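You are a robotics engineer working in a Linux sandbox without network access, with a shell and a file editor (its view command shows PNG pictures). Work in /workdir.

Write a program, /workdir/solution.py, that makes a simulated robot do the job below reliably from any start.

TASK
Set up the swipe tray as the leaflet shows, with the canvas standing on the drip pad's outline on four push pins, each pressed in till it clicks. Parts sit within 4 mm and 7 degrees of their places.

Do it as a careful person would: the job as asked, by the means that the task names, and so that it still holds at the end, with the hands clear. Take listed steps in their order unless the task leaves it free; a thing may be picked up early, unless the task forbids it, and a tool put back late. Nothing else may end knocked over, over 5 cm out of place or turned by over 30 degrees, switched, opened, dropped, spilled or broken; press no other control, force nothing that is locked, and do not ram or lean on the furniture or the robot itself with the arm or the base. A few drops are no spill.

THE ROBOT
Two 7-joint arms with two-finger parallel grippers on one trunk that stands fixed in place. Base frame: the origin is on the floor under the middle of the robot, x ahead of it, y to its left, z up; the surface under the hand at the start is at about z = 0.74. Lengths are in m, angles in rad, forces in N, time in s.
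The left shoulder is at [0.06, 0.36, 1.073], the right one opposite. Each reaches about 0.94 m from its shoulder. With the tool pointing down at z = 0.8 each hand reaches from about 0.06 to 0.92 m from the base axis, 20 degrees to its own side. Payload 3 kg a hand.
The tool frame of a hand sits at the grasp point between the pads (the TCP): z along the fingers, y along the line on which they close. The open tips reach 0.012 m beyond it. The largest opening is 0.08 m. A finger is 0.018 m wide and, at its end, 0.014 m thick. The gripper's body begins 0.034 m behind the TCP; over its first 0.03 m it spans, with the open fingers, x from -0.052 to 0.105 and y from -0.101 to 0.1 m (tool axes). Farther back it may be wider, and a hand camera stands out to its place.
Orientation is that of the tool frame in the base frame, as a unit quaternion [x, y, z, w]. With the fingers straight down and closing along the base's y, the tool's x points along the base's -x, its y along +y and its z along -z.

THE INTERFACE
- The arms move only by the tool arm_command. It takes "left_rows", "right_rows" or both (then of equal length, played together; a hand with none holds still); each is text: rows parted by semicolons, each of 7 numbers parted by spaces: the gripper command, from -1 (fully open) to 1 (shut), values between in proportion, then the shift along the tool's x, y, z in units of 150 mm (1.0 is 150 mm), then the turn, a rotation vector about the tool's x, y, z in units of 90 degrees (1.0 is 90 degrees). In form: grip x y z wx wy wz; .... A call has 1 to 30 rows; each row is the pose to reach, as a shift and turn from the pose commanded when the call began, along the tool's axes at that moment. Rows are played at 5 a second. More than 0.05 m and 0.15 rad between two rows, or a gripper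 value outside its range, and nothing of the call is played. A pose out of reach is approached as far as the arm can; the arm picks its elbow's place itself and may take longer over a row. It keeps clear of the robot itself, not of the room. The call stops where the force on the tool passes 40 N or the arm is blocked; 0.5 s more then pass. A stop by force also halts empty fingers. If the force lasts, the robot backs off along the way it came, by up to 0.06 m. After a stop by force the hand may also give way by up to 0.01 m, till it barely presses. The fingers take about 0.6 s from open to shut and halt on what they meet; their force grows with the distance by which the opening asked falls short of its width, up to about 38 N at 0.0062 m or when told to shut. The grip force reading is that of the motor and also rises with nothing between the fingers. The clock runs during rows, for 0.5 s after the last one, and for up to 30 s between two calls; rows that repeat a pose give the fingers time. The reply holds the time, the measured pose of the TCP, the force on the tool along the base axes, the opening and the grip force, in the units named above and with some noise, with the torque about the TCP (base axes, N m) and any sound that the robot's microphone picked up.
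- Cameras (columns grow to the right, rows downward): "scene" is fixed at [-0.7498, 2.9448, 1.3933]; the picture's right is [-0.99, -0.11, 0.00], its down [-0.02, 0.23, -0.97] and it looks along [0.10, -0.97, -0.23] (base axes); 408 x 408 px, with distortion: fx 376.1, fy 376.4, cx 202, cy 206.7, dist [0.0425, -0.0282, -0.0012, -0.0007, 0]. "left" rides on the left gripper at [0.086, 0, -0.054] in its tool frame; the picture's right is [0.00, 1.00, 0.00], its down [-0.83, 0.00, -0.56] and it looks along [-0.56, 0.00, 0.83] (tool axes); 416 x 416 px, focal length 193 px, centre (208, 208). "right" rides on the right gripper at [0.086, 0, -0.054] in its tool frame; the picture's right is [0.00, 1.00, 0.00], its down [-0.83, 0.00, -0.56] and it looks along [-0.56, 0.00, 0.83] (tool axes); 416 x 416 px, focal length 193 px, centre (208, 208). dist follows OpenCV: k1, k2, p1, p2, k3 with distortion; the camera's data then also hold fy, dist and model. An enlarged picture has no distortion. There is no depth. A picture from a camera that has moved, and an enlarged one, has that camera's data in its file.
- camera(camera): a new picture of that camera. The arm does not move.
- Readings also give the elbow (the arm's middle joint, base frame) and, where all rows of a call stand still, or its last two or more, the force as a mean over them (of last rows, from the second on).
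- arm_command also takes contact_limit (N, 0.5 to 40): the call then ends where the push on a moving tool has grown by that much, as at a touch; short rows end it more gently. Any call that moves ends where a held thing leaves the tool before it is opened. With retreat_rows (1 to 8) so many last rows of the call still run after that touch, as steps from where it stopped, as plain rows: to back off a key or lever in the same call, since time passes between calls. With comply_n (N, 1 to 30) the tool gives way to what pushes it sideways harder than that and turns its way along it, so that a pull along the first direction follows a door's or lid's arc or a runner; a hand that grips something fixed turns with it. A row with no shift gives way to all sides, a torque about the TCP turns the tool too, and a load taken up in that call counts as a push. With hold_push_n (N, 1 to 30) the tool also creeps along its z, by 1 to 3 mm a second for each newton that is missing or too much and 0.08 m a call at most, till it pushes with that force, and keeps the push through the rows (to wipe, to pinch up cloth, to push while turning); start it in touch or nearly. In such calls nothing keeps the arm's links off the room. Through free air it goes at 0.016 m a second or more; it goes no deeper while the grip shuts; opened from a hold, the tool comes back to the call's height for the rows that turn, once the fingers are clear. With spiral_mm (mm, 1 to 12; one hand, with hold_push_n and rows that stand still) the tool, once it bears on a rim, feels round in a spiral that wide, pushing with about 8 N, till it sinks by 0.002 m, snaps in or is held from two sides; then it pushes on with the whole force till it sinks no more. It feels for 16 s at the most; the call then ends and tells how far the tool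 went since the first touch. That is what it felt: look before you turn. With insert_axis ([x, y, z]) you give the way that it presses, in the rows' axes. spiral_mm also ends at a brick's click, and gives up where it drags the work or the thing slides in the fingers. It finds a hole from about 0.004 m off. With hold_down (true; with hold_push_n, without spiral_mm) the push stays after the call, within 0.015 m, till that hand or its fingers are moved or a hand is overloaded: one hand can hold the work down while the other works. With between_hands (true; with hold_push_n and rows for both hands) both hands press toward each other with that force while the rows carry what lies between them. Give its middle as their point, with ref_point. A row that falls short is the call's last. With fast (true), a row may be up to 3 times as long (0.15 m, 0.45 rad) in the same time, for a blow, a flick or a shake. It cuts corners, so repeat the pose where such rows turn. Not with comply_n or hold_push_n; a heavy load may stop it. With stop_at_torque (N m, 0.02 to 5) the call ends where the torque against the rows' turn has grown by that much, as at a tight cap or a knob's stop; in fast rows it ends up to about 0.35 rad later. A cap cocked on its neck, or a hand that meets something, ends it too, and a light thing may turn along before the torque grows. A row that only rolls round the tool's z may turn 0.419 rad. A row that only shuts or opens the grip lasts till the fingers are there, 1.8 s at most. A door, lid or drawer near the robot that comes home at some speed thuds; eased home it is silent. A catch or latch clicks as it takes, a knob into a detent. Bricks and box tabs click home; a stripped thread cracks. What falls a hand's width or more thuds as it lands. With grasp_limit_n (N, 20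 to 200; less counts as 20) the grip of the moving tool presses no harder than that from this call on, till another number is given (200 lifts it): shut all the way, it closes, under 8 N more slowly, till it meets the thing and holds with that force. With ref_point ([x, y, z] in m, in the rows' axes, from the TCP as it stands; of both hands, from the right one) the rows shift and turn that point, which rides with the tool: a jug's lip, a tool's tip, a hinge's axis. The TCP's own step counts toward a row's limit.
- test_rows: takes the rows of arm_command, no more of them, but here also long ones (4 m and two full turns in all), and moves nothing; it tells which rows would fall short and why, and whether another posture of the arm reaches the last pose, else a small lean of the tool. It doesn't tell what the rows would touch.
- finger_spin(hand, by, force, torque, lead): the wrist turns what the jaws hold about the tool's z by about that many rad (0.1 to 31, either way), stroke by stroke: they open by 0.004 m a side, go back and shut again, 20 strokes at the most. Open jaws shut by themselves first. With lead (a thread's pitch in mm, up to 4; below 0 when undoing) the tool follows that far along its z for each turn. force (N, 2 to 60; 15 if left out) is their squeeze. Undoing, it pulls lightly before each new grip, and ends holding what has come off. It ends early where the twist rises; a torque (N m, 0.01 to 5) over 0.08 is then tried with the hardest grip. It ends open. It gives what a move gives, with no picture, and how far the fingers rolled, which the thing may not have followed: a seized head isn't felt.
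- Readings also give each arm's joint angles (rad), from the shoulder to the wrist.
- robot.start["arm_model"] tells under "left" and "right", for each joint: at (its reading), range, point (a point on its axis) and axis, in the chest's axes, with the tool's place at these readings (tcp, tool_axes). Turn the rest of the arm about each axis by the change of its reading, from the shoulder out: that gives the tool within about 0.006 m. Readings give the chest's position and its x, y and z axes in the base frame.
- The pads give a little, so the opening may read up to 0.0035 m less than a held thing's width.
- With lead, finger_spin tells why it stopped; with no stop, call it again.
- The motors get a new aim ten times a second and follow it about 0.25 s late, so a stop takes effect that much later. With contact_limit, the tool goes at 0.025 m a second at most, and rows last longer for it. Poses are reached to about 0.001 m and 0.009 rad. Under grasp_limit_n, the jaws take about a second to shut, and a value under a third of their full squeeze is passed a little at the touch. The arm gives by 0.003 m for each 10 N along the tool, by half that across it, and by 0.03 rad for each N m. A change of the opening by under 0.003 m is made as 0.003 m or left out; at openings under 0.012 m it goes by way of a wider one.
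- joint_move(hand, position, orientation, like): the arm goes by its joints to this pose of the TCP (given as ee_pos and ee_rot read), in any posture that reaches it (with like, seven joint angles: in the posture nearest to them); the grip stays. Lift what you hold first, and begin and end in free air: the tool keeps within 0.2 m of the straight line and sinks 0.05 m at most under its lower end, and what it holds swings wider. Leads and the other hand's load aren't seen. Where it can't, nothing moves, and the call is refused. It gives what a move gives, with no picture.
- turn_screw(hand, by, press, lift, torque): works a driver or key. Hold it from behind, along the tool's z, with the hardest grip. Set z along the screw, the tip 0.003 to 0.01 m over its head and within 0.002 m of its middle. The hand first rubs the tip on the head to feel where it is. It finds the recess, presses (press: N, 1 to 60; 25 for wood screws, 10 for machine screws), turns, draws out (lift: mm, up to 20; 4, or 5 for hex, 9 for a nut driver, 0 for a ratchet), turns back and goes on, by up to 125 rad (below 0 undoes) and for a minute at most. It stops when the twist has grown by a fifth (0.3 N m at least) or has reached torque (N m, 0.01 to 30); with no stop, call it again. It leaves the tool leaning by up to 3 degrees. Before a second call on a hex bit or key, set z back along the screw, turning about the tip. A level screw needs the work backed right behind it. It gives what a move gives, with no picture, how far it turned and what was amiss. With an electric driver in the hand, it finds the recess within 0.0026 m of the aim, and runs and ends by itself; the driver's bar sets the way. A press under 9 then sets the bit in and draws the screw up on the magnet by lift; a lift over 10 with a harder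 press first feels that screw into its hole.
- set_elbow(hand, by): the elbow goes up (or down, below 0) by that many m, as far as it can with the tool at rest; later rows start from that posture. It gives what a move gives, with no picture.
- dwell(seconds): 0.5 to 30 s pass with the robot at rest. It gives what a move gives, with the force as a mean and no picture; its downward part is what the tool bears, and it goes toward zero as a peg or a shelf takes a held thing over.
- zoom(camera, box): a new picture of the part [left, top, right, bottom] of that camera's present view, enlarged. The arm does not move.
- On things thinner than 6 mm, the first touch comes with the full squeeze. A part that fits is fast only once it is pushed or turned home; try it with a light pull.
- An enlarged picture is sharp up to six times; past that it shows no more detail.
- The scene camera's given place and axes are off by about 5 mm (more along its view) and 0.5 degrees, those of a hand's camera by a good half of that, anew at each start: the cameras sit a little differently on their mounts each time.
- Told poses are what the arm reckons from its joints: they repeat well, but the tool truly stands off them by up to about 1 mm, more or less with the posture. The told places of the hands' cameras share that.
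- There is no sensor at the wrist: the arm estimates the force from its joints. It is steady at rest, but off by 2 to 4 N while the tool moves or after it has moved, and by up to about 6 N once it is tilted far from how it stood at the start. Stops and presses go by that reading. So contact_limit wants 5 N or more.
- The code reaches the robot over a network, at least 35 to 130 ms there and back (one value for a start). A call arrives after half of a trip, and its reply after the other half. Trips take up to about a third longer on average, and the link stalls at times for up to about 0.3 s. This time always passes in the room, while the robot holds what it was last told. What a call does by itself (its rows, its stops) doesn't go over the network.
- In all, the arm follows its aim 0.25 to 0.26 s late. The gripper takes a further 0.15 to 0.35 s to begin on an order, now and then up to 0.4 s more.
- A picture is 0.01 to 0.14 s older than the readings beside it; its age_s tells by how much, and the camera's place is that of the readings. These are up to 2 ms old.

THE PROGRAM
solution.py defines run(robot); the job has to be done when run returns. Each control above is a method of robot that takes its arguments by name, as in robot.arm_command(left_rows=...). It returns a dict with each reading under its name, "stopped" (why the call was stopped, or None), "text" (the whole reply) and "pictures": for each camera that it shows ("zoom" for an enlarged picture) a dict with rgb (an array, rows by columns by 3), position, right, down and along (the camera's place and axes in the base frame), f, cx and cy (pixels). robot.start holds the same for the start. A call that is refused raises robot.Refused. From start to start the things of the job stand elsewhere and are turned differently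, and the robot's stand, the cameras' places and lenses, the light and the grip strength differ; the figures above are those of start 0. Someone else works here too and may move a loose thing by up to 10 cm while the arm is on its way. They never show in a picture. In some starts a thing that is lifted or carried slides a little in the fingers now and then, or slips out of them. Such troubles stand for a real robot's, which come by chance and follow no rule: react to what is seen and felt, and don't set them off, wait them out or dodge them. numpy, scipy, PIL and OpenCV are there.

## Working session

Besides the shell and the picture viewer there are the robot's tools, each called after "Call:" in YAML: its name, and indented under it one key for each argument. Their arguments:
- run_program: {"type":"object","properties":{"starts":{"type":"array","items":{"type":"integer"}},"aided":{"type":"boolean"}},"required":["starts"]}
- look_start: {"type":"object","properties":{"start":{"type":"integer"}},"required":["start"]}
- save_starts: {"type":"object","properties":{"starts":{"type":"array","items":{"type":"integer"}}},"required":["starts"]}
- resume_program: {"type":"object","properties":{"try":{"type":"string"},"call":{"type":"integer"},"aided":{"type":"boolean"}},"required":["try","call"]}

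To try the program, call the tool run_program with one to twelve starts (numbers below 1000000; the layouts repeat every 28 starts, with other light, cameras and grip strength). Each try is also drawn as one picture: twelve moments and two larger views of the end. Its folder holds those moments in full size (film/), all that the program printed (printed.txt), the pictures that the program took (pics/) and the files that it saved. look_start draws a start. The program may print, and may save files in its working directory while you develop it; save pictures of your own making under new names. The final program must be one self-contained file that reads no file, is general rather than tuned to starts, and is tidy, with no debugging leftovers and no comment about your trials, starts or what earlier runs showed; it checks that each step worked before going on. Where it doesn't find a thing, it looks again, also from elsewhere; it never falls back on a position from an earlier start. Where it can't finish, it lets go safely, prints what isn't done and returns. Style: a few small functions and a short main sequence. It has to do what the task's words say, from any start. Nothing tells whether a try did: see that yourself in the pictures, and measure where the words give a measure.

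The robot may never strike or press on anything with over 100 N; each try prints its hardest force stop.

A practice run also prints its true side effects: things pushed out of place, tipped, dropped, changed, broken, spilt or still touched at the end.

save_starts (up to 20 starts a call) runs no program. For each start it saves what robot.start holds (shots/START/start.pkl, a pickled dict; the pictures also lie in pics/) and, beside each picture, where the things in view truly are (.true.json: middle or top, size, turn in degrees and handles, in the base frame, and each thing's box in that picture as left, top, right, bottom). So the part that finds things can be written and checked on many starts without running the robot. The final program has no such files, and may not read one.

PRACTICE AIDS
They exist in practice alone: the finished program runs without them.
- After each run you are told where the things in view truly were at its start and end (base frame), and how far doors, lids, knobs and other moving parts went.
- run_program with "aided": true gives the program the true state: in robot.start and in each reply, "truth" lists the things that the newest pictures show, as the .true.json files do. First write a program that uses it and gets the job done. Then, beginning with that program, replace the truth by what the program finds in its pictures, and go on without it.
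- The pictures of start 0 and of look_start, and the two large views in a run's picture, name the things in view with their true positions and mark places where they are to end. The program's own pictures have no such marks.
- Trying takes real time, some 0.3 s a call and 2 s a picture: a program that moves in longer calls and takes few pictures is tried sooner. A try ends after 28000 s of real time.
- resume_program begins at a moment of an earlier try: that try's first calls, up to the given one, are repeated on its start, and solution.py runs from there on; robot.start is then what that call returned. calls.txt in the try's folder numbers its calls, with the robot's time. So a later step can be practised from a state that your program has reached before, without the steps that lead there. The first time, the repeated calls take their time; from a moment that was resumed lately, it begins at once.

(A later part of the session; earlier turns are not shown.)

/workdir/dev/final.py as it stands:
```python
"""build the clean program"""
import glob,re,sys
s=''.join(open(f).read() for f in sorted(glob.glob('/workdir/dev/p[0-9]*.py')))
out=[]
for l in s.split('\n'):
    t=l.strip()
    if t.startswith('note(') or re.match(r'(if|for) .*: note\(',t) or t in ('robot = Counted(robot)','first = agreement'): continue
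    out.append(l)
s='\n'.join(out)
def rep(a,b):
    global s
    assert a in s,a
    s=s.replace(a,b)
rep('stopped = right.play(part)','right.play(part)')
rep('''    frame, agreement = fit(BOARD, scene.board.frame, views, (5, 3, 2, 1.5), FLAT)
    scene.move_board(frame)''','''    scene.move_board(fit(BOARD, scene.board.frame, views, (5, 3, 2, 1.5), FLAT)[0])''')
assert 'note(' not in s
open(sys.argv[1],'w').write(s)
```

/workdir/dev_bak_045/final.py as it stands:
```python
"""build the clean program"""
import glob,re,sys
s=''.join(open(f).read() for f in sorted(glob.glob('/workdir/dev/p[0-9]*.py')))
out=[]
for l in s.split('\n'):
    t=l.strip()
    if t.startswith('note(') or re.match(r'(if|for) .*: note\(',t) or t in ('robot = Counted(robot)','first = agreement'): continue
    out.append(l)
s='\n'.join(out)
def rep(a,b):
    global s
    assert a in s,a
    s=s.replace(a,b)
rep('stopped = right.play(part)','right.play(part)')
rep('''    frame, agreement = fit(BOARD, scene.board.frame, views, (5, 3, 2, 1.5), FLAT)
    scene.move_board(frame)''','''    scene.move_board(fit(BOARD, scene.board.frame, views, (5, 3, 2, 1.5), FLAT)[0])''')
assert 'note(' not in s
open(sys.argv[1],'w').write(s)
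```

```bash
cd /workdir && sed -n 561,1080p /tmp/final.py
```

```text
            frame = frame @ joint
        return frame @ self.tool, np.stack(points, 1), np.stack(axes, 1)

    def solve(self, goals, seeds, steps=40):
        """Postures for the goal poses, found from the seeds, and whether each gets there with the wrist unflipped."""
        postures = np.array(seeds, float)
        middle, half = (self.low + self.high) / 2, (self.high - self.low) / 2
        for left in range(steps, -1, -1):
            tools, points, axes = self.forward(postures)
            spin = Rotation.from_matrix(goals[..., :3, :3] @ tools[:, :3, :3].transpose(0, 2, 1)).as_rotvec()
            error = np.concatenate([goals[..., :3, 3] - tools[:, :3, 3], 0.3 * spin], 1)
            if not left:
                flipped = (np.abs(postures[:, 4]) > 1.3) & (postures[:, 5] < 0.15)
                return postures, (np.linalg.norm(error, axis=1) < 0.001) & ~flipped
            jacobian = np.concatenate([np.cross(axes, tools[:, None, :3, 3] - points), 0.3 * axes], 2)
            ease = -0.25 * ((postures - middle) / half) ** 7 * (left > 3)
            error -= np.einsum("nji,nj->ni", jacobian, ease)
            weights = np.linalg.solve(jacobian.transpose(0, 2, 1) @ jacobian + 2e-4 * np.eye(6), error[..., None])
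            change = (jacobian @ weights)[..., 0] + ease
            change /= np.maximum(1, np.abs(change).max(1, keepdims=True) / 0.35)
            postures = np.clip(postures + change, self.low + 0.08, self.high - 0.08)


class Arm:
    """One arm with its gripper and camera, moved in base coordinates."""

    def __init__(self, robot, side):
        self.robot, self.side, self.sign = robot, side, 1 if side == "left" else -1
        self.chain = Chain(robot.start["arm_model"][side], np.array(robot.start["chest position"]))
        self.mount, self.balance = np.eye(4), 1
        self.opening = 0.08
        self.held = self.hold = self.dropped = None
        self.clicked, self.shunned = False, []
        self.read(robot.start)
        self.camera = inverse(self.tool) @ View(robot.start["pictures"][side], self.mount).told

    def read(self, reply):
        self.clicked |= "snap" in reply["text"] or "click" in reply["text"]
        axes = Rotation.from_quat(reply[self.side + "_ee_rot"]).as_matrix()
        self.tool = pose(reply[self.side + "_ee_pos"], axes)
        self.width = reply[self.side + "_grip_width"]
        self.force = np.array(reply[self.side + "_wrist_force"])
        self.posture = np.array(reply[self.side + "_joint angles"])
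        if self.held:
            self.held.frame = self.tool @ self.hold
            if self.width < 0.002 or "left the tool" in reply["text"]:
                self.dropped, self.held = self.held, None
                raise Trouble(f"the {self.dropped.name} has slipped out")
        return reply["stopped"]

    def rows(self, poses, openings=None):
        openings = [self.opening] * len(poses) if openings is None else openings
        scale = np.repeat([0.15, np.pi / 2], 3)
        rows = [[1 - opening / 0.04, *(untwist(inverse(self.tool) @ frame) / scale)]
                for frame, opening in zip(poses, openings)]
        return "; ".join(" ".join(f"{value:.5f}" for value in row) for row in rows)

    def play(self, poses, openings=None, **options):
        """Run through the poses; tells why the arm was stopped, if it was."""
        openings = [self.opening] * len(poses) if openings is None else openings
        for first in range(0, len(poses), 30):
            part = slice(first, first + 30)
            rows = self.rows(poses[part], openings[part])
            self.opening = openings[part][-1]
            stopped = self.read(self.robot.arm_command(**{self.side + "_rows": rows}, **options))
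            if stopped:
                return stopped
        return None

    def move(self, goal, step=0.04, **options):
        return self.play(between(self.tool, goal, step), **options)

    def grip(self, opening, **options):
        self.play([self.tool], [opening], **options)
        return self.width

    def take(self, thing, frame):
        """Note that a thing rides in the fingers, now at that frame."""
        self.held, self.hold, thing.frame = thing, inverse(self.tool) @ frame, frame

    def joint_move(self, goal, posture):
        quaternion = Rotation.from_matrix(goal[:3, :3]).as_quat()
        return self.read(self.robot.joint_move(hand=self.side, position=goal[:3, 3].tolist(),
                                               orientation=quaternion.tolist(), like=posture.tolist()))

    def swing(self, goal, posture, halvings=2):
        """Go by the joints to a pose in that posture; a way that is refused is tried in halves, then in rows.

        An arm that is blocked goes back, and shuns that posture from then on."""
        start = self.tool, self.posture
        try:
            stopped = self.joint_move(goal, posture)
        except self.robot.Refused:
            if not halvings:
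                self.play(self.chain.forward(np.linspace(self.posture, posture, 24))[0], contact_limit=15)
                return self.reach(goal, metres=0.02, contact_limit=15)
            half = (self.posture + posture) / 2
            self.swing(self.chain.forward(half[None])[0][0], half, halvings - 1)
            return self.swing(goal, posture, halvings - 1)
        if stopped:
            self.shunned.append(posture)
            self.joint_move(*start)
            raise Trouble(f"the {self.side} arm has met something")
        return None

    def zoom(self, point, radius):
        """An enlarged picture of a ball round a point."""
        local = apply(inverse(self.tool @ self.camera @ self.mount), point)
        depth = max(local[2], 0.02)
        half = int(np.clip(193 * radius * np.linalg.norm(local) / depth ** 2, 35, 208))
        u, v = np.clip(208 + 193 * local[:2] / depth, half, 416 - half).astype(int).tolist()
        reply = self.robot.zoom(camera=self.side, box=[u - half, v - half, u + half, v + half])
        view = View(reply["pictures"]["zoom"], self.mount, self.balance)
        view.hide_hand(self.tool, self.width)
        return view

    def aimed(self, point, distance, yaw, lean):
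        """The tool's pose that sees a point clear of the fingers, the line of sight leaning by lean."""
        axes = turn(Z, yaw) @ turn(Y, 17 - lean) @ DOWN
        sight = turn(Z, yaw) @ turn(Y, -lean) @ -Z
        return pose(point - distance * sight - axes @ self.camera[:3, 3], axes)

    def postures(self, goals, ground):
        """The easiest posture for each goal and its cost, which is endless where there is none."""
        seeds = np.array([self.posture] + [[0, 0, 0, 2, 0, 1, roll] for roll in (-2.6, -0.8, 1)])
        found, reached = self.chain.solve(np.repeat(goals, len(seeds), 0), np.tile(seeds, (len(goals), 1)))
        strain = (2 * found - self.chain.low - self.chain.high) / (self.chain.high - self.chain.low)
        costs = 2 * (strain ** 12).sum(1) + 0.3 * (found[:, [2, 4]] ** 2).sum(1) ** 0.5
        costs += 0.1 * np.linalg.norm(found - self.posture, axis=1)
        costs += sum(5 * (np.abs(found - posture)[:, :4].max(1) < 0.3) for posture in self.shunned)
        costs = np.where(reached & ground.clears(self.links(found), 8, 0.008), costs, np.inf).reshape(len(goals), -1)
        best = found.reshape(len(goals), -1, 7)[np.arange(len(goals)), costs.argmin(1)]
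        return best, costs.min(1) + self.cramp(goals)

    def cramp(self, goals):
        """The cost of goals from which the wrist can rise only close by the shoulder."""
        wrists = goals[:, :3, 3] - 0.207 * goals[:, :3, 2] - self.chain.points[1]
        gaps = np.linalg.norm(np.maximum(wrists, [-np.inf, -np.inf, 0]), axis=1)
        return (np.maximum(0.34 - gaps, 0) / 0.035) ** 2

    def links(self, postures):
        """Points round the forearm, and round the elbow and the wrist, which are wider along their axes."""
        _, joints, axes = self.chain.forward(postures)
        hubs = [(joints + side * axes)[:, [3, 5]] for side in (-0.06, 0.06)]
        centres = np.concatenate([np.linspace(joints[:, 3], joints[:, 4], 6, axis=1), *hubs], 1)
        ball = 0.07 * unit(grid(*[(-1, 0, 1)] * 3))
        return (centres[:, :, None] + ball).reshape(len(postures), -1, 3)

    def bulk(self):
        """Points all over the hand and what it holds."""
        load = apply(self.hold, self.held.model.shell) if self.held else np.zeros((0, 3))
        return np.concatenate([*hand_points(round(self.width, 2)), load])

    def go(self, goals, ground, efforts=0):
        """Travel to the handiest of the goals."""
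        goals = np.array(goals)
        postures, costs = self.postures(goals, ground)
        costs = np.where(ground.clears(carried(goals, self.bulk()), 2, 0), costs + efforts, np.inf)
        if not np.isfinite(costs.min()):
            raise OutOfReach(f"the {self.side} arm does not reach that far")
        self.travel(goals[costs.argmin()], postures[costs.argmin()], ground)

    def crossing(self, ends, postures, ground):
        """The two ends of a way, raised until the arm can swing between them over all things; None if it cannot."""
        ends, postures = np.array(ends), np.array(postures)
        for level in ends[:, 2, 3].min() + mm(0, 20, 45, 80, 130, 190, 260, 340):
            raised = np.array([shifted(end, max(level - end[2, 3], 0) * Z) for end in ends])
            found, reached = self.chain.solve(raised, postures)
            reached &= raised[:, 2, 3] > ends[:, 2, 3]
            ends[reached], postures[reached] = raised[reached], found[reached]
            way = np.linspace(*postures, 40)
            swept = np.concatenate([carried(self.chain.forward(way)[0], self.bulk()), self.links(way)], 1)
            if ground.clears(swept, 16, 0.016).all():
                return ends, postures[1]
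        return None

    def travel(self, goal, posture, ground):
        """Go to the goal over the top of all things: up, across by the joints, and down."""
        for halts in ([], [HIGH_POSTURE]):
            postures = np.array([self.posture, *halts, posture])
            ends = [self.tool, *self.chain.forward(postures)[0][1:-1], goal]
            legs = [self.crossing(ends[k:k + 2], postures[k:k + 2], ground) for k in range(len(ends) - 1)]
            if all(legs):
                break
        else:
            raise OutOfReach(f"the {self.side} arm finds no free way")
        for (start, end), posture in legs:
            self.reach(start, metres=0.02)
            self.swing(end, posture)
        self.reach(goal)

    def skimming(self, tools, ground):
        """The heights at which these poses let the hand and its load pass closely over all things."""
        points = carried(tools, self.bulk())
        return tools[:, 2, 3] + (ground.height(points, 8) - points[..., 2]).max(1) + 0.008 + self.held.model.radius / 10

    def hovering(self, tool, ground):
        return shifted(tool, (self.skimming(tool[None], ground)[0] - tool[2, 3]) * Z)

    def low_way(self, goal, posture, ground, via):
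        """The harm that a fall could do on a low way by a via point, and the way's poses and rough postures."""
        corners = np.array([self.tool[:3, 3], via, goal[:3, 3]])
        marks = np.r_[0, np.cumsum(np.linalg.norm(np.diff(corners, axis=0), axis=1) + 1e-6)]
        spins = Rotation.from_matrix(self.chain.forward(np.linspace(self.posture, posture, 11))[0][:, :3, :3])
        count = int(max(marks[-1] / 0.01, 160 * (spins[:-1].inv() * spins[1:]).magnitude().max())) + 2
        postures = np.linspace(self.posture, posture, count)
        tools = self.chain.forward(postures)[0]
        tools[0], tools[-1] = self.tool, goal
        halts = np.linspace(0, marks[-1], count)
        tools[:, :3, 3] = np.transpose([np.interp(halts, marks, along) for along in corners.T])
        ramps = 0.008 * np.maximum(np.abs(np.arange(count) - np.arange(count)[:, None]) - 1, 0)
        tools[:, 2, 3] = (self.skimming(tools, ground) - ramps).max(1)
        load = carried(tools @ self.hold, self.held.model.hull)
        falls = load[..., 2].min(1) - ground.height(load).mean(1)
        brink = np.exp(-np.maximum(load[..., 0].mean(1) - ground.edge, 0) / 0.06)
        return np.sum((falls + 0.01) ** 2 * (1 + 5 * brink)) + 0.01 * marks[-1], tools, postures

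    def low_route(self, goal, posture, ground):
        """Poses along the least harmful low way that the arm can follow; none if there is no such way."""
        start, way = self.tool[:3, 3], goal[:3, 3] - self.tool[:3, 3]
        vias = [start + part * way + aside * unit(np.cross(way, Z))
                for part, aside in grid((0.2, 0.5, 0.8), mm(*range(-160, 161, 40)))]
        ways = sorted((self.low_way(goal, posture, ground, via) for via in vias), key=lambda found: found[0])
        for _, tools, postures in ways[:8]:
            postures, reached = self.chain.solve(tools, postures, steps=15)
            if reached.all() and ground.clears(self.links(postures), 8, 0.008).all():
                return [tools[0], *tools[2:-1:2], tools[-1]]
        return []

    def carry(self, goal, posture, ground):
        """Take the load to just above its goal, low over the table and away from its edge, where a fall does least.

        Where it catches on something, it goes on higher up."""
        for rise in mm(0, 15, 30, 50):
            route = [shifted(halt, rise * Z) for halt in self.low_route(goal, posture, ground)]
            end = shifted(self.hovering(goal, ground), rise * Z)
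            if route and route[0][2, 3] > self.tool[2, 3]:
                self.reach(route.pop(0))
            rows = [row for pair in zip([self.tool, *route], [*route, end]) for row in between(*pair, degrees=8.4)]
            if not route or not self.play(rows, contact_limit=9):
                break
        else:
            raise Trouble(f"the {self.side} hand has met something on its way")
        if apart(self.tool, end, 0.01, 5):
            self.travel(end, posture, ground)

    def reach(self, goal, metres=0.003, **options):
        """Move straight to the goal, which has to be reached."""
        for _ in range(2):
            if apart(self.tool, goal, 0.002, 0.9) and self.move(goal, **options):
                break
        if apart(self.tool, goal, metres, 750 * metres):
            raise Trouble(f"the {self.side} hand was held up")


# ---------------------------------------------------------------- room to move

@functools.cache
def hand_points(opening):
    fingers, body = hand_blocks(opening)
    return skin_of(fingers, 0.004), skin_of(body, 0.01)


def carried(frames, points):
    return points @ frames[:, :3, :3].transpose(0, 2, 1) + frames[:, None, :3, 3]


def opening_for(width, margin):
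    return np.minimum(width + (1.5 * margin + 4) / 1000, 0.08)


class Ground:
    """A map of the height of all things, in cells of 1 mm, widened by several margins (mm).

    The table is given by its near right corner, where it meets a wall."""
    ORIGIN, SIZE = np.array([0.0, -1.0]), np.array([1300, 2000])

    def __init__(self, things, corner):
        self.edge, _, self.table = corner
        heights = np.full(self.SIZE, self.table, np.float32)
        heights[:, :self.cells(corner)[1]] = 3
        for thing in things:
            points = apply(thing.frame, thing.model.skin).astype(np.float32)
            np.maximum.at(heights, self.cells(points), points[:, 2])
        self.layers = {}
        for margin in range(1, 17):
            shape = cv2.MORPH_RECT if margin % 2 else cv2.MORPH_CROSS
            heights = cv2.dilate(heights, cv2.getStructuringElement(shape, (3, 3)))
            if margin in (2, 4, 8, 16):
                self.layers[margin] = heights

    def cells(self, points):
        cells = np.clip(((points[..., :2] - self.ORIGIN) * 1000).astype(int), 0, self.SIZE - 1)
        return cells[..., 0], cells[..., 1]

    def height(self, points, margin=2):
        return self.layers[margin][self.cells(points)]

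    def clears(self, points, margin, above):
        return (points[..., 2] > self.height(points, margin) + above).all(-1)

    def room(self, tools, widths):
        """For each pose of a hand round a thing that wide: the margin left to its fingers, 0 if none."""
        fingers, body = hand_points(0)
        sides = np.sign(fingers[:, 1:2]) / 2
        room = np.zeros(len(tools), int)
        for trying in np.array_split(np.arange(len(tools)), len(tools) // 500 + 1):
            for margin in (2, 4, 8):
                spread = opening_for(widths[trying], margin)[:, None] * tools[trying, :3, 1]
                trying = trying[self.clears(carried(tools[trying], fingers) + sides * spread[:, None], margin, 0.0015)]
                trying = trying[self.clears(carried(tools[trying], body), 2 * margin, margin / 500)]
                room[trying] = margin
        return room


# ---------------------------------------------------------------- the things of the job
# The board's frame has its origin in the middle of the pad's outline, with the wells toward +x.

TABLE, BOARD_TOP, TRAY_FLOOR = -12.8, -3.8, -0.8
TABLE_CORNER = (-150, -745, TABLE)
PAINTS = {"white": (190, 190, 190), "copper": (148, 82, 42), "teal": (18, 85, 108),
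          "navy": (21, 30, 58), "umber": (56, 38, 24), "yellow": (190, 167, 10)}
WELLS = {colour: (143.5, 150 - 60 * k) for k, colour in enumerate(PAINTS)}
SLOT, TUBE = (0, 158), (0, -158)
CARD_HOLDER, STYLUS_HOLDER = (190, -265), (188, -361)
SOCKETS = [(168, y) for y in (234, 281, 328, 375)]
HOLES = [(x, y) for x in (-86.5, 86.5) for y in (-61, 61)]

OUTLINE = (rectangle((-81.1, 81.1), (-107.1, 107.1), 0), line_of(dark), 0.0022)
PAD = Model([Block((-90, 90), (-130, 130), (-1, 0))], marks=[OUTLINE])
BOARD = Model(
    [Block((-107, 223), (-410, 410), (TABLE, BOARD_TOP)), Block((-97, 183), (-190, 190), (BOARD_TOP, TRAY_FLOOR)),
     Block((-92, 92), (-130, 130), (TRAY_FLOOR, 0)),
     *[Block((x - 2, x + 2), (-190, 190), (0, 12)) for x in (-95, 181)],
     *[Block((-97, 183), (y - 2, y + 2), (0, 12)) for y in (-188, 188)],
     Block((-40, 40), (152.5, 163.5), (0, 22)), Lathe((0, 10), (45, 10), at=TUBE),
     Block((181, 197), (-292, -238), (BOARD_TOP, 12)), Lathe((BOARD_TOP, 10), (41, 10), at=STYLUS_HOLDER),
     *[Lathe((0, 21.5), (14, 21.5), (14, 24.3), (0, 24.3), at=well) for well in WELLS.values()],
     *[Lathe((BOARD_TOP, 12.7), (9, 12.7), at=socket) for socket in SOCKETS]],
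    marks=[OUTLINE,
           (polyline(mm((-88, 130, 0), (92.5, 130, 0), (92.5, -130, 0), (-88, -130, 0))), edge_of(bluish), 0),
           (rectangle((-107, 223), (-410, 410), BOARD_TOP, 0.016), edge_of(wooden), 0),
           (joined(*[ring(0.0229, 0.013, 16, mm(*well)) for well in WELLS.values()]), line_of(bright), 0.002)])
HOLE = Model([Block((-5, 5), (-5, 5), (-1, 0))], marks=[(ring(0.005, 0, 32), line_of(dark), 0.001)])
LEAFLET = Model([Ridge((-152, 42), (-212, 212), (0, 266))], marks=[
    (polygon(mm((-147, -210, 0), (-147, 210, 0), (0, 210, 265), (0, -210, 265)), 0.016), edge_of(bright), 0)])


class Part(Model):
    """A model of something to be handled.

    It rests on a level floor at its tilts, the handiest first, or stands at its perches on the board, and it is
    to end on one of its seats. Its loose grasps only serve to get it out of a tight place. A sighting that
    scores above sure is taken without looking further."""

    def __init__(self, *looks, tint, tilts, grasps, loose=(), perches=(), seats=(), round=True, squeeze=200, sure=0.55):
        super().__init__(*looks)
        self.tint, self.tilts, self.round, self.squeeze = tint, tilts, round, squeeze
        self.perches, self.seats, self.sure = perches, seats, sure
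        self.attitudes = np.concatenate([self.resting(tilt, 20 if self.radius < 0.04 else 10) for tilt in tilts])
        self.spins = np.array(turned(np.eye(4), range(0, 360, 15) if round else [0]))
        holds = [self.centred(*grasp) for grasp in [*grasps, *loose]]
        self.grasps, self.widths, self.efforts = map(np.array, zip(*holds))
        self.firm = np.arange(len(self.grasps)) < len(grasps)

    def resting(self, tilt, step):
        """The part's frames at rest on the origin with that tilt, in every direction."""
        axes = turn(Y, tilt)
        frame = pose(-np.min(self.skin @ axes[2]) * Z, axes)
        return np.array(turned(frame, [0] if self.round and tilt % 180 == 0 else range(0, 360, step)))

    def pitched(self, degrees):
        """The easiest firm grasps that lie at this angle to the part's axis, and their width."""
        chosen = self.firm & (np.abs(self.grasps[:, 2, 2] + np.cos(np.radians(degrees))) < 0.001)
        chosen &= self.efforts == self.efforts[chosen].min()
        return self.grasps[chosen], self.widths[chosen].max()

    def centred(self, tool, effort):
        """A grasp set midway on what lies between its pads, with the width of that."""
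        x, y, z = apply(inverse(tool), self.skin).T
        y = y[(np.abs(x) < 0.009) & (np.abs(y) < 0.04) & (z > -0.008) & (z < 0.011)]
        return tool @ pose((y.min() + y.max()) / 2 * Y), np.ptp(y), effort


class Thing:
    """Something on the table, by its model and its frame."""

    def __init__(self, name, model, frame):
        self.name, self.model, self.frame = name, model, frame

    @property
    def place(self):
        return self.frame[:3, 3]

    @property
    def tilt(self):
        return angle(self.frame[:3, 2], Z)


def grasps_at(points, pitches, backs, rolls=(0,), yaw=0, effort=0):
    """Tool poses on points of a part with their effort: pitched, rolled, and drawn back by some mm."""
    return [(pose(mm(*point), turn(Z, yaw) @ turn(Y, pitch) @ DOWN @ turn(Z, roll)) @ pose(mm(0, 0, -back)),
             effort + (back / 12) ** 2 + (back / 11) ** 6)
            for point, pitch, back, roll in itertools.product(points, pitches, backs, rolls)]


def along_z(*heights):
    return [(0, 0, height) for height in heights]


def spares_point(tool):
    """Whether the pads of a hand that grips a pin stay off its point."""
    x, y, z = apply(inverse(tool), mm(0, 0, -21.5))
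    return abs(x) > 0.012 or abs(y) < 0.011 or z > 0.014


SIDEWAYS = (-120, -105, -90, -75, -60, 60, 75, 90, 105, 120)
PIN_HEAD = ((-11.5, 12.35), (-9.65, 12.35), (-6, 6), (3.5, 6), (7.4, 11.05), (10.35, 11.05), (11.5, 0.2))
PIN = Part([Lathe(*PIN_HEAD), Lathe((-21.5, 0.1), (-18, 1.1), (-11, 1.1))], edge_of(green), tint=green,
           tilts=(43.5, 94, 180), perches=[pose(mm(*socket, 20.5)) for socket in SOCKETS],
           grasps=grasps_at(along_z(8.9), (0, -5, 5, *range(10, 131, 10), *range(-130, 0, 10)), (0, 6.5))
           + grasps_at(along_z(-10.5), range(90, 271, 10), (4, 7.5), effort=0.5),
           loose=[grasp for grasp in grasps_at(along_z(0, -8, 8), SIDEWAYS, (7, 10.3, 14.2, 16.7), range(-75, 91, 15))
                  if spares_point(grasp[0])])
CARD = Part([Rounded((-2, 2), (-32.5, 32.5), (22.5, 34.7), radius=2), Block((-0.6, 0.6), (-35, 35), (-38, 21))],
            edge_of(red), tint=red, tilts=(88,), round=False, seats=turned(pose(mm(*SLOT, 38)), (-90, 90)),
            perches=[pose(mm(*CARD_HOLDER, BOARD_TOP + 38) + mm(0, along, 0))
                     for along in sorted(range(-66, 67, 6), key=abs)],
            grasps=grasps_at(along_z(29), (0, *range(-45, 46, 10)), (0,), (0, 180), yaw=90)
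            + grasps_at([(0, -20, 29), (0, 20, 29)], (0, *range(-45, 46, 10)), (0,), (0, 180), yaw=90, effort=2)
            + grasps_at(along_z(29), (*range(30, 131, 10), *range(-130, -29, 10)), (5, 8.5, 10, 11, 12.5), (0, 180),
                        effort=5))
STYLUS_END = np.array([(49, 4.35), (54.3, 1.3), (57, 1.3), (58.2, 3), (61, 4), (64, 2.6), (65, 0.2)])
STYLUS = Part([Lathe(*STYLUS_END[::-1] * [-1, 1], *STYLUS_END)],
              edge_of(purple), tint=purple, tilts=(90,), perches=[pose(mm(*STYLUS_HOLDER, 61.2))],
              seats=[pose(mm(*TUBE, 65), axes) for axes in (np.eye(3), DOWN)],
              grasps=grasps_at(along_z(35, 15), range(-90, 91, 10), (0, 9.5))
              + grasps_at(along_z(-35, -15), range(90, 271, 10), (0, 9.5), effort=0.1),
              loose=grasps_at(along_z(40, 20, 0, -20, -40), SIDEWAYS, (5, 9.5, 10.8)))


def pot_model(paint, well):
    tint = painted(np.float32(paint))

    def cue(inner, middle, outer):
        return np.maximum(0.6 * (tint(inner) - tint(outer)), any_edge(inner, middle, outer))

    return Part([Lathe((-22.5, 17.7), (18, 23.2), (18.1, 25), (22.4, 25), (22.5, 22.2))], cue,
                tint=tint, tilts=(0, 80, 180), squeeze=20, sure=0.78,
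                seats=[pose(mm(*well, TRAY_FLOOR + 22.5))], grasps=grasps_at(along_z(20), range(0, 360, 10), (0, 5)),
                loose=grasps_at(along_z(0), range(0, 360, 20), (5, 11, 16))
                + grasps_at(along_z(20, -15), SIDEWAYS, (11, 16))
                + grasps_at(along_z(0), (-100, -90, -80, 80, 90, 100), (5, 13, 20), (90,)))


POTS = {f"{colour} pot": pot_model(paint, WELLS[colour]) for colour, paint in PAINTS.items()}
TRAY_PARTS = {**POTS, "card": CARD, "stylus": STYLUS}


@functools.cache
def canvas_model(pinned):
    """The canvas with pins in these holes. Its z axis points out of its back, its x axis along its length."""
    pins = [Lathe(*np.add(PIN_HEAD, (20, 0)), at=hole) for hole in pinned]
    solids = [Block((-101.5, 101.5), (-76, 76), (-8.5, 8.5)), *pins]
    walls = [*[Block((-101.5, 101.5), ys, (-8.5, 8.5)) for ys in ((-76, -50), (50, 76))],
             *[Block(xs, (-76, 76), (-8.5, 8.5)) for xs in ((-101.5, -75.5), (75.5, 101.5))],
             Block((-101.5, 101.5), (-76, 76), (-8.5, -6.5)), *pins]
    marks = [(rectangle((-96.5, 96.5), (-71, 71), 8.5), edge_of(wooden), 0),
             (rectangle((-75.5, 75.5), (-50, 50), 8.5, 0.004), edge_of(bluish), 0),
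             *[(ring(0.005, 0.0085, 12, mm(*hole)), line_of(dark), 0.001) for hole in HOLES if hole not in pinned]]
    grasps = grasps_at(grid((-88.5, 88.5), (0, -20, 20), (0,)), (0,), (8,), (0, 180), yaw=90, effort=0.3)
    grasps += grasps_at(grid((0, -40, 40), (-63, 63), (0,)), (0,), (8,), (0, 180))
    part = Part(solids, any_edge, marks, walls, tint=lambda rgb: 1 - np.abs(wooden(rgb)), round=False, grasps=grasps,
                tilts=(0, 180) if len(pinned) == len(HOLES) else (0,), sure=0.35)
    part.widths += 0.004
    return part


def fingertips():
    """The edges of the two open finger pads that the hand's own camera sees."""
    edges = [((8.8, 41.5, 10.25), (8.8, 47.5, 10.25), Z), ((8.8, 49.4, -3), (8.8, 49.4, 8), Y),
             ((-8.8, 41.5, -4.8), (-8.8, 46.5, -4.8), -Z), ((-8.8, 40.1, -3.5), (-8.8, 40.1, 0.5), -Y)]
    lines = [(np.linspace(mm(*start), mm(*end), 6) * mirror, np.tile(np.cross(out * mirror, X), (6, 1)))
             for start, end, out in edges for mirror in ([1, 1, 1], [1, -1, 1])]
    return Model([Block((-9, 9), (-50, 50), (-5, 10))], marks=[(joined(*lines), edge_of(dark), 0)])


FINGERTIPS = fingertips()


def solve_mount(pad, views, tool, fingers):
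    """A camera's true place on its mount, the pad's frame and the misfit, from views of the pad and the fingers."""
    mount = np.eye(4)
    for reach in mm(12, 8, 5, 3, 2, 1.5):
        found = []
        for view in views + [fingers]:
            view.frame = view.told @ mount
            if view is fingers:
                points, normals, offsets, weights = observe(FINGERTIPS, tool, view, min(reach, 0.008))
                moves, weights = np.zeros((len(points), 6)), 400 * weights
            else:
                points, normals, offsets, weights = observe(PAD, pad, view, reach)
                moves = levers(points, normals, pad)
            turns = levers(points, normals, view.frame) @ np.kron(np.eye(2), view.frame[:3, :3])
            found.append((np.c_[-turns, moves], offsets, weights))
        rows, offsets, weights = joined(*found)
        change = robust_solve(rows, offsets, weights, max(reach, 0.003), np.r_[FREE, LEVEL])
        mount, pad = mount @ twist(change[:6]), nudged(pad, change[6:])
    return mount, pad, np.sqrt(np.average((offsets - rows @ change) ** 2, weights=weights + 1e-9))


# ---------------------------------------------------------------- finding things

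STANDPOINTS = ((0, 5), (-60, 25), (50, 25), (-20, 35), (-100, 20))
ZONES = [(75, -300), (75, 0), (75, 300)]
FAR_ZONES = [(75, -600), (75, 600)]


class Scene:
    """The two arms and what is known of the table: the board, the leaflets, loose parts and parts that are set."""
```

```bash
cd /workdir && sed -n 1081,1600p /tmp/final.py
```

```text
    def __init__(self, robot):
        self.arms = self.left, self.right = Arm(robot, "left"), Arm(robot, "right")
        self.board = Thing("board", BOARD, pose((0.48, 0, 0.753)))
        self.corner = self.at(*TABLE_CORNER)
        self.leaflets, self.loose, self.set = [], [], []
        self.pinned, self.unclicked = (), []
        self.empty, self.spurned, self.awkward = [], [], []
        self.lost_at = {}
        self.focus, self.touched = None, False
        self.clutter = 0.27

    def missing(self):
        """The name, model and number of the parts that are still to be found."""
        parts = [("canvas", canvas_model(self.pinned), 1), ("pin", PIN, len(HOLES) - len(self.pinned)),
                 *[(name, model, 1) for name, model in TRAY_PARTS.items()]]
        return [(name, model, count - len(self.named(name))) for name, model, count in parts
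                if count > len(self.named(name))]

    def lose(self, thing):
        """Take a part off the map, and note where to look for it first."""
        for things in (self.loose, self.set):
            if thing in things and not self.holder(thing):
                things.remove(thing)
                self.lost_at[thing.name] = thing.place

    def zone_for(self, name):
        """The zone of the table in which a missing part most likely is."""
        if name not in self.lost_at:
            return ZONES[0] if name in TRAY_PARTS else ZONES[2]
        x, y, _ = 1000 * apply(inverse(self.board.frame), self.lost_at[name])
        return 75 if x > -50 else -50, 150 * round(y / 150)

    def named(self, name):
        return [thing for thing in self.loose + self.set if thing.name == name]

    def find(self, name):
        if not self.named(name):
            raise Trouble(f"the {name} is not to be found")
        return self.named(name)[0]

    def feet(self):
        """The places of the pins that sit in the canvas."""
        return [apply(canvas.frame, mm(*hole, 20)) for canvas in self.named("canvas") for hole in self.pinned]

    def finish(self, thing):
        if thing in self.loose:
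            self.loose.remove(thing)
            self.set.append(thing)

    def at(self, x, y, z=0):
        return apply(self.board.frame, mm(x, y, z))

    def move_board(self, frame):
        for thing in self.standing():
            if apply(thing.frame, thing.model.hull)[:, 2].min() > self.at(0, 0, TABLE + 5)[2]:
                thing.frame = frame @ inverse(self.board.frame) @ thing.frame
        self.board.frame = frame

    def holder(self, thing):
        return next((arm for arm in self.arms if arm.held is thing), None)

    def standing(self):
        return [thing for thing in self.loose + self.set if not self.holder(thing)]

    def floor(self, things=(), clutter=0):
        return Ground([self.board, *self.leaflets, *things], self.corner + clutter * Z)

    def ground(self):
        """The map of all things, raised to the clutter's height while they are not known."""
        return self.floor(self.standing(), self.clutter)

    def around(self, thing):
        """The map of all things but one."""
        return self.floor([other for other in self.standing() if other is not thing])

    def arms_for(self, thing):
        """Both arms, the nearer one first."""
        return self.arms if apply(inverse(self.board.frame), thing.place)[1] > -0.12 else self.arms[::-1]

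    def other(self, arm):
        return self.right if arm is self.left else self.left

    def park(self, arm):
        """Put an arm out of the way, where its camera has the board in view."""
        goals = [arm.aimed(self.at(30, 0, 60), 0.65, -arm.sign * yaw, 52) for yaw in (70, 60, 80)]
        if all(apart(arm.tool, goal, 0.06, 9) for goal in goals):
            arm.go(goals, self.ground(), np.arange(3))

    def use(self, arm):
        """Make way for an arm; gives the ground for it to move over."""
        self.park(self.other(arm))
        return self.ground()

    def watch(self, arm, point, radius):
        """A picture of a place near an arm, taken by the other one."""
        view = self.other(arm).zoom(point, radius)
        view.trust = 3
        view.hide_hand(arm.tool, arm.width)
        view.hide(apply(arm.tool, hand_blocks(0)[1][-1].surface(0.03)))
        view.hide(arm.links(arm.posture[None])[0])
        return view

    def mask(self, view, spared=()):
        """Hide in a view the things whose place is known."""
        for thing in self.leaflets + self.loose + self.set:
            if thing not in spared:
                view.hide(apply(thing.frame, thing.model.hull))
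        return view


def glance(scene, arm, point, radius, distance, standpoint):
    """A picture of a place from a standpoint (yaw, lean), or from the nearest that the arm can take."""
    arm = scene.other(arm) if arm.held and arm.held.name == "canvas" else arm
    offers = grid((0, -20, 20, -45, 45), (0, 12)) + standpoint
    goals = [arm.aimed(point, distance, arm.sign * yaw, lean) for yaw, lean in offers]
    arm.go(goals, scene.use(arm), np.abs(offers - standpoint).sum(1) / 10)
    return arm.zoom(point, radius)


def seek_board(old, view):
    """The board's frame in a view, however far it has been moved, and its agreement.

    A coarse search gives the heading; a fine one then tells each well from its neighbours."""
    starts = search(BOARD, turned(old, range(-15, 16, 3)), cube(8, 20, 0), [view], 0.006)[:4]
    coarse = best_of(slide(BOARD, start, view, (8, 5, 3)) for start in [old] + starts)
    start, = search(BOARD, [pose(old[:3, 3], coarse[0][:3, :3])], cube(3, 53, 0), [view], 0.0025)
    best = best_of([coarse, slide(BOARD, start, view, (4, 3))])
    return best


def spot_board(scene):
    """The board's rough frame, from far."""
    for standpoint in STANDPOINTS:
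        view = scene.mask(glance(scene, scene.left, scene.at(50, 0), 0.35, 0.5, standpoint))
        frame, agreement = seek_board(scene.board.frame, view)
        if agreement > 0.45:
            return frame
    raise Trouble("the swipe board is not to be seen")


def follow_board(scene):
    """Measure the board's place anew; what lies on it has gone along."""
    scene.move_board(spot_board(scene))
    views = [scene.mask(glance(scene, arm, scene.at(50, 0), 0.2, 0.36, (-45, 25))) for arm in scene.arms]
    scene.move_board(fit(BOARD, scene.board.frame, views, (5, 3, 2, 1.5), FLAT)[0])


def oversee(scene, arm):
    """Have the parked arm check that the board is in its place; None if it is not seen there.

    Otherwise gives its view of what the other arm holds, if that is large enough to tell."""
    frame, agreement = seek_board(scene.board.frame, scene.mask(scene.watch(arm, scene.at(50, 0), 0.33)))
    if agreement < 0.4 or apart(frame, scene.board.frame, 0.005, 1):
        return None
    radius = arm.held.model.radius
    return [scene.watch(arm, arm.held.place, radius + 0.012)] if radius > 0.04 else []


def find_leaflets(scene):
    """Put the leaflets that stand behind the board on the map."""
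    for standpoint in ((0, 35), (-20, 35), (15, 40)):
        view = glance(scene, scene.left, scene.at(380, 200, 80), 1, 0.56, standpoint)
        frames = [turned(pose(scene.at(x, y, TABLE)), range(-20, 21, 2)) for x, y in ((430, 0), (580, 480))]
        fits = [best_of(slide(LEAFLET, start, view, (12, 8, 6))
                        for start in search(LEAFLET, options, cube(8, 18, 0), [view], 0.008)) for options in frames]
        scene.leaflets = [Thing("leaflet", LEAFLET, frame) for frame, agreement in fits if agreement > 0.5]
        if fits[0][1] > 0.6:
            scene.clutter = min(scene.clutter, 0.13)
            return
    raise Trouble("the leaflet is not to be seen")


def calibrate(scene, arm):
    """Find how an arm's camera sits on its mount; gives the frame in which it then sees the pad."""
    for yaw in (0, 20, -20):
        views = [glance(scene, arm, scene.board.place, 0.15, distance, (yaw + by, lean))
                 for distance, by, lean in ((0.36, 0, 0), (0.3, -70, 38), (0.3, 50, 33))]
        arm.go([pose(scene.at(0, 0, 160), turn(Y, 40) @ DOWN)], scene.floor())
        fingers = arm.zoom(arm.tool[:3, 3], 0.06)
        fingers.free[:] = 1
        mount, pad, misfit = solve_mount(scene.board.frame, views, arm.tool, fingers)
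        if misfit < 0.0012:
            white = np.nanmedian([view.colours(apply(pad, cube(20, 3, 0))) for view in views], (0, 1))
            arm.mount, arm.balance = mount, arm.balance * white.mean() / white
            return pad
    raise Trouble(f"the {arm.side} camera could not be set by the pad")


def sightings(scene, model, views, centre):
    """The frames at which a model seems to rest in the views of a zone, with their scores."""
    slack = max(0.003, model.radius / 14)
    spots = centre + cube(1200 * slack, int(0.22 / slack), 0)
    spots[:, 2] = scene.floor([thing for thing in scene.standing() if thing.name == "canvas"]).height(spots)
    middle = np.mean(model.attitudes[:, 2, 3]) * Z
    tints = np.sort(np.nan_to_num([model.tint(view.colours(spots + middle, 1.5)) for view in views]), 0)[-2:]
    x, y, z = apply(inverse(scene.board.frame), spots).T
    keep = (tints[0] > 0.2) & (z < (0.042 if model.radius < 0.1 else 0.01))
    weights = np.sqrt(tints.mean(0)[keep]) * np.where((np.abs(y) < 0.19) & (x > 0.1) & (x < 0.18), 0.7, 1)[keep]
    spots = spots[keep]
    tiles = np.round((spots - centre)[:, :2] / (36 * slack)) @ [1, 100]
    found = []
    for tile, attitude in itertools.product(np.unique(tiles), model.attitudes):
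        places = spots[tiles == tile]
        table = scores(model, shifted(attitude, places.mean(0)), places - places.mean(0), views, slack)
        table *= weights[tiles == tile]
        found += [(shifted(attitude, places[k]), table[k]) for k in np.argsort(-table)[:30]]
    for frame in [scene.board.frame @ home for home in (*model.perches, *model.seats)]:
        tint = np.nan_to_num([model.tint(view.colours(frame[:3, 3] + cube(4, 1), 1)) for view in views]).max(1)
        weight = np.sqrt(max(np.sort(tint)[-2], 0))
        found.append((frame, weight * (scores(model, frame, cube(1.5, 1), views, slack).max() + 0.05)))
    return found


def odd_sightings(scene, model, views, place):
    """The frames at which a part that was lost at a place seems to lean on other things, with their scores."""
    spots = cube(5, 20, 6) + np.r_[place[:2], scene.at(0, 0, 30)[2]]
    tints = np.nan_to_num(np.fmin.reduce([model.tint(view.colours(spots, 1.5)) for view in views]))
    tints = ndimage.gaussian_filter(tints.reshape(41, 41, 13), model.radius / 0.02).ravel()
    spots = spots[np.argsort(-tints * np.exp(-np.sum((spots - place)[:, :2] ** 2, 1) / 0.1 ** 2))[:600]]
    frames = [pose(spots[0], axes) for axes in Rotation.random(200 if model.round else 900, 0).as_matrix()]
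    frames = search(model, frames, spots - spots[0], views, 0.005)[:12]
    frames = [fit(model, frame, views, (8, 6, 4, 3))[0] for frame in frames]
    return [(frame, scores(model, frame, cube(1.5, 1), views, 0.003).max()) for frame in frames]


def near(frame, places):
    return sum(np.linalg.norm(frame[:3, 3] - place) < 0.02 for place in places)


def distinct(scene, model, found, known):
    """The best sighting of each place that no known part takes, best first; places found empty count less."""
    taken = [thing.place for thing in known] + scene.feet() * (model is PIN)
    found = [(frame, score * 0.8 ** near(frame, scene.empty)) for frame, score in found if not near(frame, taken)]
    peaks = []
    for frame, score in sorted(found, key=lambda entry: -entry[1]):
        if score > 0.2 and all(np.linalg.norm(frame[:3, 3] - other[:3, 3]) > 1.05 * model.radius for other, _ in peaks):
            peaks.append((frame, score))
    return peaks


def zone_views(scene, zone, standpoints):
    """Pictures of a zone of the table, from those of the standpoints that an arm can take."""
    arm, views = scene.right if zone[1] < 0 else scene.left, []
    for standpoint in standpoints:
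        with contextlib.suppress(OutOfReach):
            views.append(scene.mask(glance(scene, arm, scene.at(*zone), 0.3, 0.46, standpoint), scene.named("canvas")))
    return views


def borne_out(scene, thing):
    with contextlib.suppress(Trouble):
        return bool(inspect(scene, thing))


def seek(scene, name, model, count, pictures):
    """Look for so many parts of a kind, from their likeliest zone outward. Doubtful sightings get a close look."""
    likely, found, things = scene.zone_for(name), [], []
    looks = [(zone, STANDPOINTS[:3]) for zone in sorted({likely, *ZONES}, key=lambda zone: math.dist(zone, likely))]
    looks += [(likely, STANDPOINTS[2:]), *[(zone, STANDPOINTS[:3]) for zone in FAR_ZONES]]
    for number, (zone, standpoints) in enumerate(looks):
        if len(pictures(zone, standpoints)) > 1:
            found += sightings(scene, model, pictures(zone, standpoints), scene.at(*zone))
        if number == 1 and name in scene.lost_at and name != "canvas" and len(pictures(*looks[0])) > 1:
            found += odd_sightings(scene, model, pictures(*looks[0]), scene.lost_at[name])
        least = model.sure * (0.85 - 0.05 * number if number > 1 else 1)
        for frame, score in distinct(scene, model, found, things)[:count - len(things) + 3]:
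            thing = Thing(name, model, frame)
            if score > model.sure or score > least and borne_out(scene, thing):
                things.append(thing)
            if len(things) == count:
                return things
    return things


def survey(scene):
    """Find the missing parts; the canvas first, as others may lie on it."""
    pictures, things = functools.cache(functools.partial(zone_views, scene)), []
    for name, model, count in scene.missing():
        (scene.loose if name == "canvas" else things).extend(seek(scene, name, model, count, pictures))
    scene.loose += things
    scene.clutter = 0


# ---------------------------------------------------------------- looking closely

def squared(frame, across):
    """A round part's frame, spun so that its y axis lies as near as it can to across."""
    axis = frame[:3, 2]
    x = unit(np.cross(across if abs(axis @ across) < 0.9 else np.roll(across, 1), axis))
    return pose(frame[:3, 3], np.column_stack([x, np.cross(axis, x), axis]))


def close_views(scene, arms, point, radius, lean=28):
    """Two enlarged pictures of a place from different sides."""
    ground = scene.ground()
    options = grid(radius + np.array([0.14, 0.22]), range(-150, 181, 30), lean + np.array([-13, 0, 12]))
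    for arm in arms:
        goals = np.array([arm.aimed(point, *option) for option in options])
        eyes = (goals @ arm.camera)[:, :3, 3]
        free = ground.clears(carried(goals, np.concatenate(hand_points(0.08))), 16, 0.02)
        hidden = ~ground.clears(np.linspace(point, eyes, 40, axis=1)[:, 8:], 2, 0)
        postures, costs = arm.postures(goals, ground)
        costs = np.where(free, costs + 8 * options[:, 0] + np.abs(options[:, 2] - lean) / 40 + 20 * hidden, np.inf)
        costs += np.random.default_rng(len(scene.empty)).random(len(costs)) * min(0.3 * len(scene.empty), 1.5)
        sights = unit(eyes - point)
        pairs = costs[:, None] + costs + 40 * np.maximum(sights @ sights.T - 0.75, 0)
        if np.isfinite(pairs.min()):
            views = []
            for k in np.unravel_index(pairs.argmin(), pairs.shape):
                arm.travel(goals[k], postures[k], scene.use(arm))
                views.append(arm.zoom(point, radius))
            return views
    raise Trouble("there is no place to look from")


def wrong_side(frame, views):
    """Whether wood shows on the upper side of a canvas at this frame though that is its face, or the reverse."""
    bars = apply(frame, rectangle((-86.5, 86.5), (-61, 61), 8.5 * np.sign(frame[2, 2]))[0])
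    return (np.nanmedian([wooden(view.colours(bars)) for view in views]) > 0.6) != (frame[2, 2] > 0)


def either_side(thing, views):
    """The frames at which to look for a part; the pinned canvas may also lie the other side up."""
    if thing.name != "canvas" or len(thing.model.tilts) == 1:
        return [thing.frame]
    sides = thing.frame, thing.frame @ pose(mm(0, 0, 23), turn(X, 180))
    return sorted(sides, key=lambda side: (wrong_side(side, views), -side[2, 2]))


def mistaken(scene, thing, frame, views):
    """Whether a fit is sunk into other things, or is a canvas's wrong side, another pot, or a pin in the canvas."""
    shell = apply(frame, thing.model.shell)
    floor = views[0].screen.height(shell)
    if thing.name == "canvas":
        return wrong_side(frame, views) or shell[:, 2].min() < floor.min() - 0.006
    if thing.name in POTS:
        colours = min((view.colours(apply(frame, cube(4, 2) + 0.015 * Z)) for view in views), key=np.nanmean)
        tints = {name: np.nanmean(pot.tint(colours)) for name, pot in POTS.items()}
        return max(tints.values()) > 2 * tints[thing.name] + 0.1 or np.mean(shell[:, 2] < floor - 0.008) > 0.2
    return thing.name == "pin" and near(frame, scene.feet())


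def flat_guesses(thing):
    """Frames from which to look for a part that rests on a flat."""
    if thing.model.radius < 0.04:
        return [pose(thing.place, attitude[:3, :3]) for attitude in (thing.frame, np.eye(4), *thing.model.attitudes)]
    return turned(thing.frame, grid((0, 180), (0, -3, 3, -6, 6, -9, 9, -12, 12)).sum(1))


def leaning_guesses(model, frame, views, step):
    """The likeliest frames for a part that leans, a few steps (mm) from a frame."""
    spins = grid(range(-4, 5), range(-4, 5), range(-2, 3)) * 0.002 * step / model.radius
    frames = [nudged(frame, np.r_[0, 0, 0, spin]) for spin in spins]
    return search(model, frames, cube(step, 3), views, 0.00085 * step)[:20]


def stylus_fit(frame, views):
    """A fit of the stylus, set lengthwise by its purple shaft, as its outline hardly tells how far it has slid."""
    axis, slides = apply(frame, mm(*range(-84, 85))[:, None] * Z), np.arange(-30, 31)
    tints = np.nansum([np.minimum(purple(view.colours(axis, 1)), 0.6) - 0.2 for view in views], 0)
    along = slides[np.argmax(np.convolve(tints, np.ones(109), "valid") - 0.1 * np.abs(slides))]
    return settle(STYLUS, frame @ pose(mm(0, 0, along)), views)


def pins_shown(scene, frame, views):
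    """How much green shows where a canvas at this frame would have its pins."""
    return np.nansum([green(view.colours(apply(frame, mm(*hole, 28) + cube(3, 1))))
                      for hole in scene.pinned for view in views])


def measure(scene, thing, views):
    """Find a part in the views, on a seat that is near its supposed place or else round there; tells whether it was."""
    model = thing.model
    homes = [scene.board.frame @ home for home in (*model.perches, *model.seats)]
    fits = [settle(model, home, views) for home in homes if near(home, [thing.place])]
    frame, agreement = best_of([(thing.frame, 0), *fits])
    if agreement < 0.45:
        frame, agreement = best_of([(frame, agreement), locate(model, flat_guesses(thing), cube(3, 5, 2), views)])
        if agreement < 0.52 or thing.name == "canvas" and angle(frame[:3, 2], Z) % 177 > 3:
            for step in (6, 2.5):
                guesses = leaning_guesses(model, thing.frame if step > 3 else frame, views, step)
                frame, agreement = best_of([(frame, agreement), locate(model, guesses, cube(step / 2, 5, 2), views)])
        if model is STYLUS:
            frame, agreement = best_of([(frame, agreement), stylus_fit(frame, views)])
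        if model is CARD:
            rivals = [locate(model, [frame @ pose(axes=turn(X, by))], cube(3, 3), views) for by in (90, 180, 270)]
            frame, agreement = best_of([(frame, agreement), *rivals])
    if agreement < 0.45 or mistaken(scene, thing, frame, views):
        return False
    if model.round:
        frame = squared(frame, unit(np.cross(Z, frame[:3, 2])) if angle(frame[:3, 2], Z) % 175 > 5 else Y)
    elif thing.name == "canvas":
        frame = max(frame, frame @ pose(axes=turn(Z, 180)), key=lambda either: pins_shown(scene, either, views))
    thing.frame = frame
    return True


def inspect(scene, thing):
    """Measure a part, and the pins close to it, from near by."""
    radius, scene.focus = thing.model.radius, thing
    views = close_views(scene, scene.arms_for(thing), thing.place, radius + 0.035)
    for view in views:
        view.screen = scene.floor([other for other in scene.set if other is not thing])
    for thing.frame in either_side(thing, views):
        if measure(scene, thing, views):
            break
    else:
        scene.empty.append(thing.place)
        raise Trouble(f"the {thing.name} is not where it was")
    for other in scene.named("pin"):
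        shown = not np.isnan([view.colours(other.place + cube(12, 1)) for view in views]).any()
        if shown and other is not thing and not scene.holder(other):
            measure(scene, other, views)
    return views


def confirm(model, frame, view, least=0.33):
    """Make sure by one picture that something has not been moved; gives the shift by which it shows off."""
    found, agreement = refit(model, frame, view, (3, 2, 1.5) + FINE)
    if agreement < least or np.linalg.norm(found[:3, 3] - frame[:3, 3]) > 0.004:
        raise Trouble("something has been moved")
    return found[:3, 3] - frame[:3, 3]


def swung_fits(arm, views):
    """Fits of the held part that allow for its having slid and swung in the fingers."""
    slides = mm(*grid(range(-21, 22, 3), (-3, 0, 3), range(-12, 19, 3))) @ arm.tool[:3, :3].T
    for roll in (0, -8, 8):
        spins = np.r_[grid((roll,), (0, -4, 4, *range(-48, 49, 8)), (0,)), grid((roll,), (0,), range(-40, 41, 8))]
        frames = [arm.tool @ twist(np.r_[0, 0, 0, np.radians(spin)]) @ arm.hold for spin in spins]
        yield locate(arm.held.model, frames, slides, views, STIFF / 30)


def weigh_up(arm, views):
    """Check how the part lies in the fingers, in these views and the hand's own; tells whether it has slid."""
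    thing, model, old = arm.held, arm.held.model, arm.held.frame
    views = [arm.zoom(thing.place, model.radius + 0.012), *views]
    frame, agreement = fit(model, old, views, FINE if len(views) == 1 else COARSE[2:] + FINE, STIFF)
    if agreement < 0.5:
        frame, agreement = best_of([(frame, agreement), fit(model, old, views, COARSE + FINE, STIFF / 8)])
    if agreement < 0.5 and (len(views) > 1 or model.radius < 0.04):
        frame, agreement = best_of([(frame, agreement + 0.12), *swung_fits(arm, views)])
    if model is STYLUS:
        frame, agreement = best_of([(frame, agreement - 0.03), stylus_fit(frame, views)])
    if agreement < 0.4:
        return False
    if model.round:
        old, frame = (squared(either, arm.tool[:3, 1]) for either in (old, frame))
    arm.take(thing, frame if apart(old, frame, 0.002, 0.12 / model.radius) else midway(old, frame))
    return apart(old, thing.frame, 0.005, 5)


# ---------------------------------------------------------------- picking and placing

HOVER = 0.055 * Z


def set_down(scene, arm, goal):
    """Lower the held part to its goal; where it meets a rim, try a little to each side."""
    tool = goal @ inverse(arm.hold)
    for aside in mm((0, 0, 0), (2.5, 0, 0), (-2.5, 0, 0), (0, 2.5, 0), (0, -2.5, 0)):
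        arm.move(shifted(tool, aside + (arm.tool[2, 3] - tool[2, 3]) * Z))
        arm.move(shifted(tool, aside), contact_limit=7)
        if arm.tool[2, 3] < tool[2, 3] + 0.009:
            return
        arm.move(shifted(arm.tool, 0.006 * Z))
    raise Trouble(f"the {arm.held.name} has met something on its way down")


def lay_down(scene, arm, goal):
    """Lower the held part until it is at its goal or touches something."""
    arm.move(goal @ inverse(arm.hold), contact_limit=7)


class Seat:
    """Where a part may be put: its frames on a base, how far the hand may lean there, and how it goes in."""

    def __init__(self, base, model, frames, lean=70, put=set_down):
        self.base, self.lean, self.put = base, lean, put
        self.frames = (np.reshape(frames, (-1, 1, 4, 4)) @ model.spins).reshape(-1, 4, 4)

    @property
    def goals(self):
        return self.base.frame @ self.frames

    def bears(self, thing, metres=0.0055, degrees=6):
        """Whether the part sits here."""
        off = inverse(thing.frame) @ self.goals
        cosines = off[:, 2, 2] if thing.model.round else np.trace(off[:, :3, :3], axis1=1, axis2=2) / 2 - 0.5
        near = (np.linalg.norm(off[:, :2, 3], axis=1) < metres) & (np.abs(off[:, 2, 3]) < 0.003)
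        return np.any(near & (cosines > np.cos(np.radians(degrees))))


def leaning(tools):
    """How far each tool pose leans from straight down (degrees), and what that costs."""
    leans, rolls = np.degrees(np.arccos(np.clip(-tools[..., 2, 2], -1, 1))), np.abs(tools[..., 2, 1])
    return leans, np.where(rolls < 0.3, (leans / 40) ** 2 + 3 * rolls, np.inf)


def appraise(arm, ground, tools, widths, lean=70, efforts=0):
    """For tool poses round a part: the cost (endless where it won't do), the posture and the fingers' margin."""
    leans, costs = leaning(tools)
    costs = np.where(leans < lean, costs + efforts, np.inf)
    room, postures = np.zeros(len(tools), int), np.zeros((len(tools), 7))
    possible = np.isfinite(costs)
    room[possible] = ground.room(tools[possible], np.broadcast_to(widths, len(tools))[possible])
    costs = np.where(room > 0, costs + 3 / np.maximum(room, 1), np.inf)
    order = np.argsort(costs)[:np.isfinite(costs).sum()]
    total = np.full(len(tools), np.inf)
    for first in range(0, len(order), 100):
        batch = order[first:first + 100]
        if first and total.min() < costs[batch[0]] + 0.5:
            break
        postures[batch], strain = arm.postures(tools[batch], ground)
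        total[batch] = costs[batch] + strain
    return total, postures, room


def plan(scene, arm, thing, seat, allowed):
```

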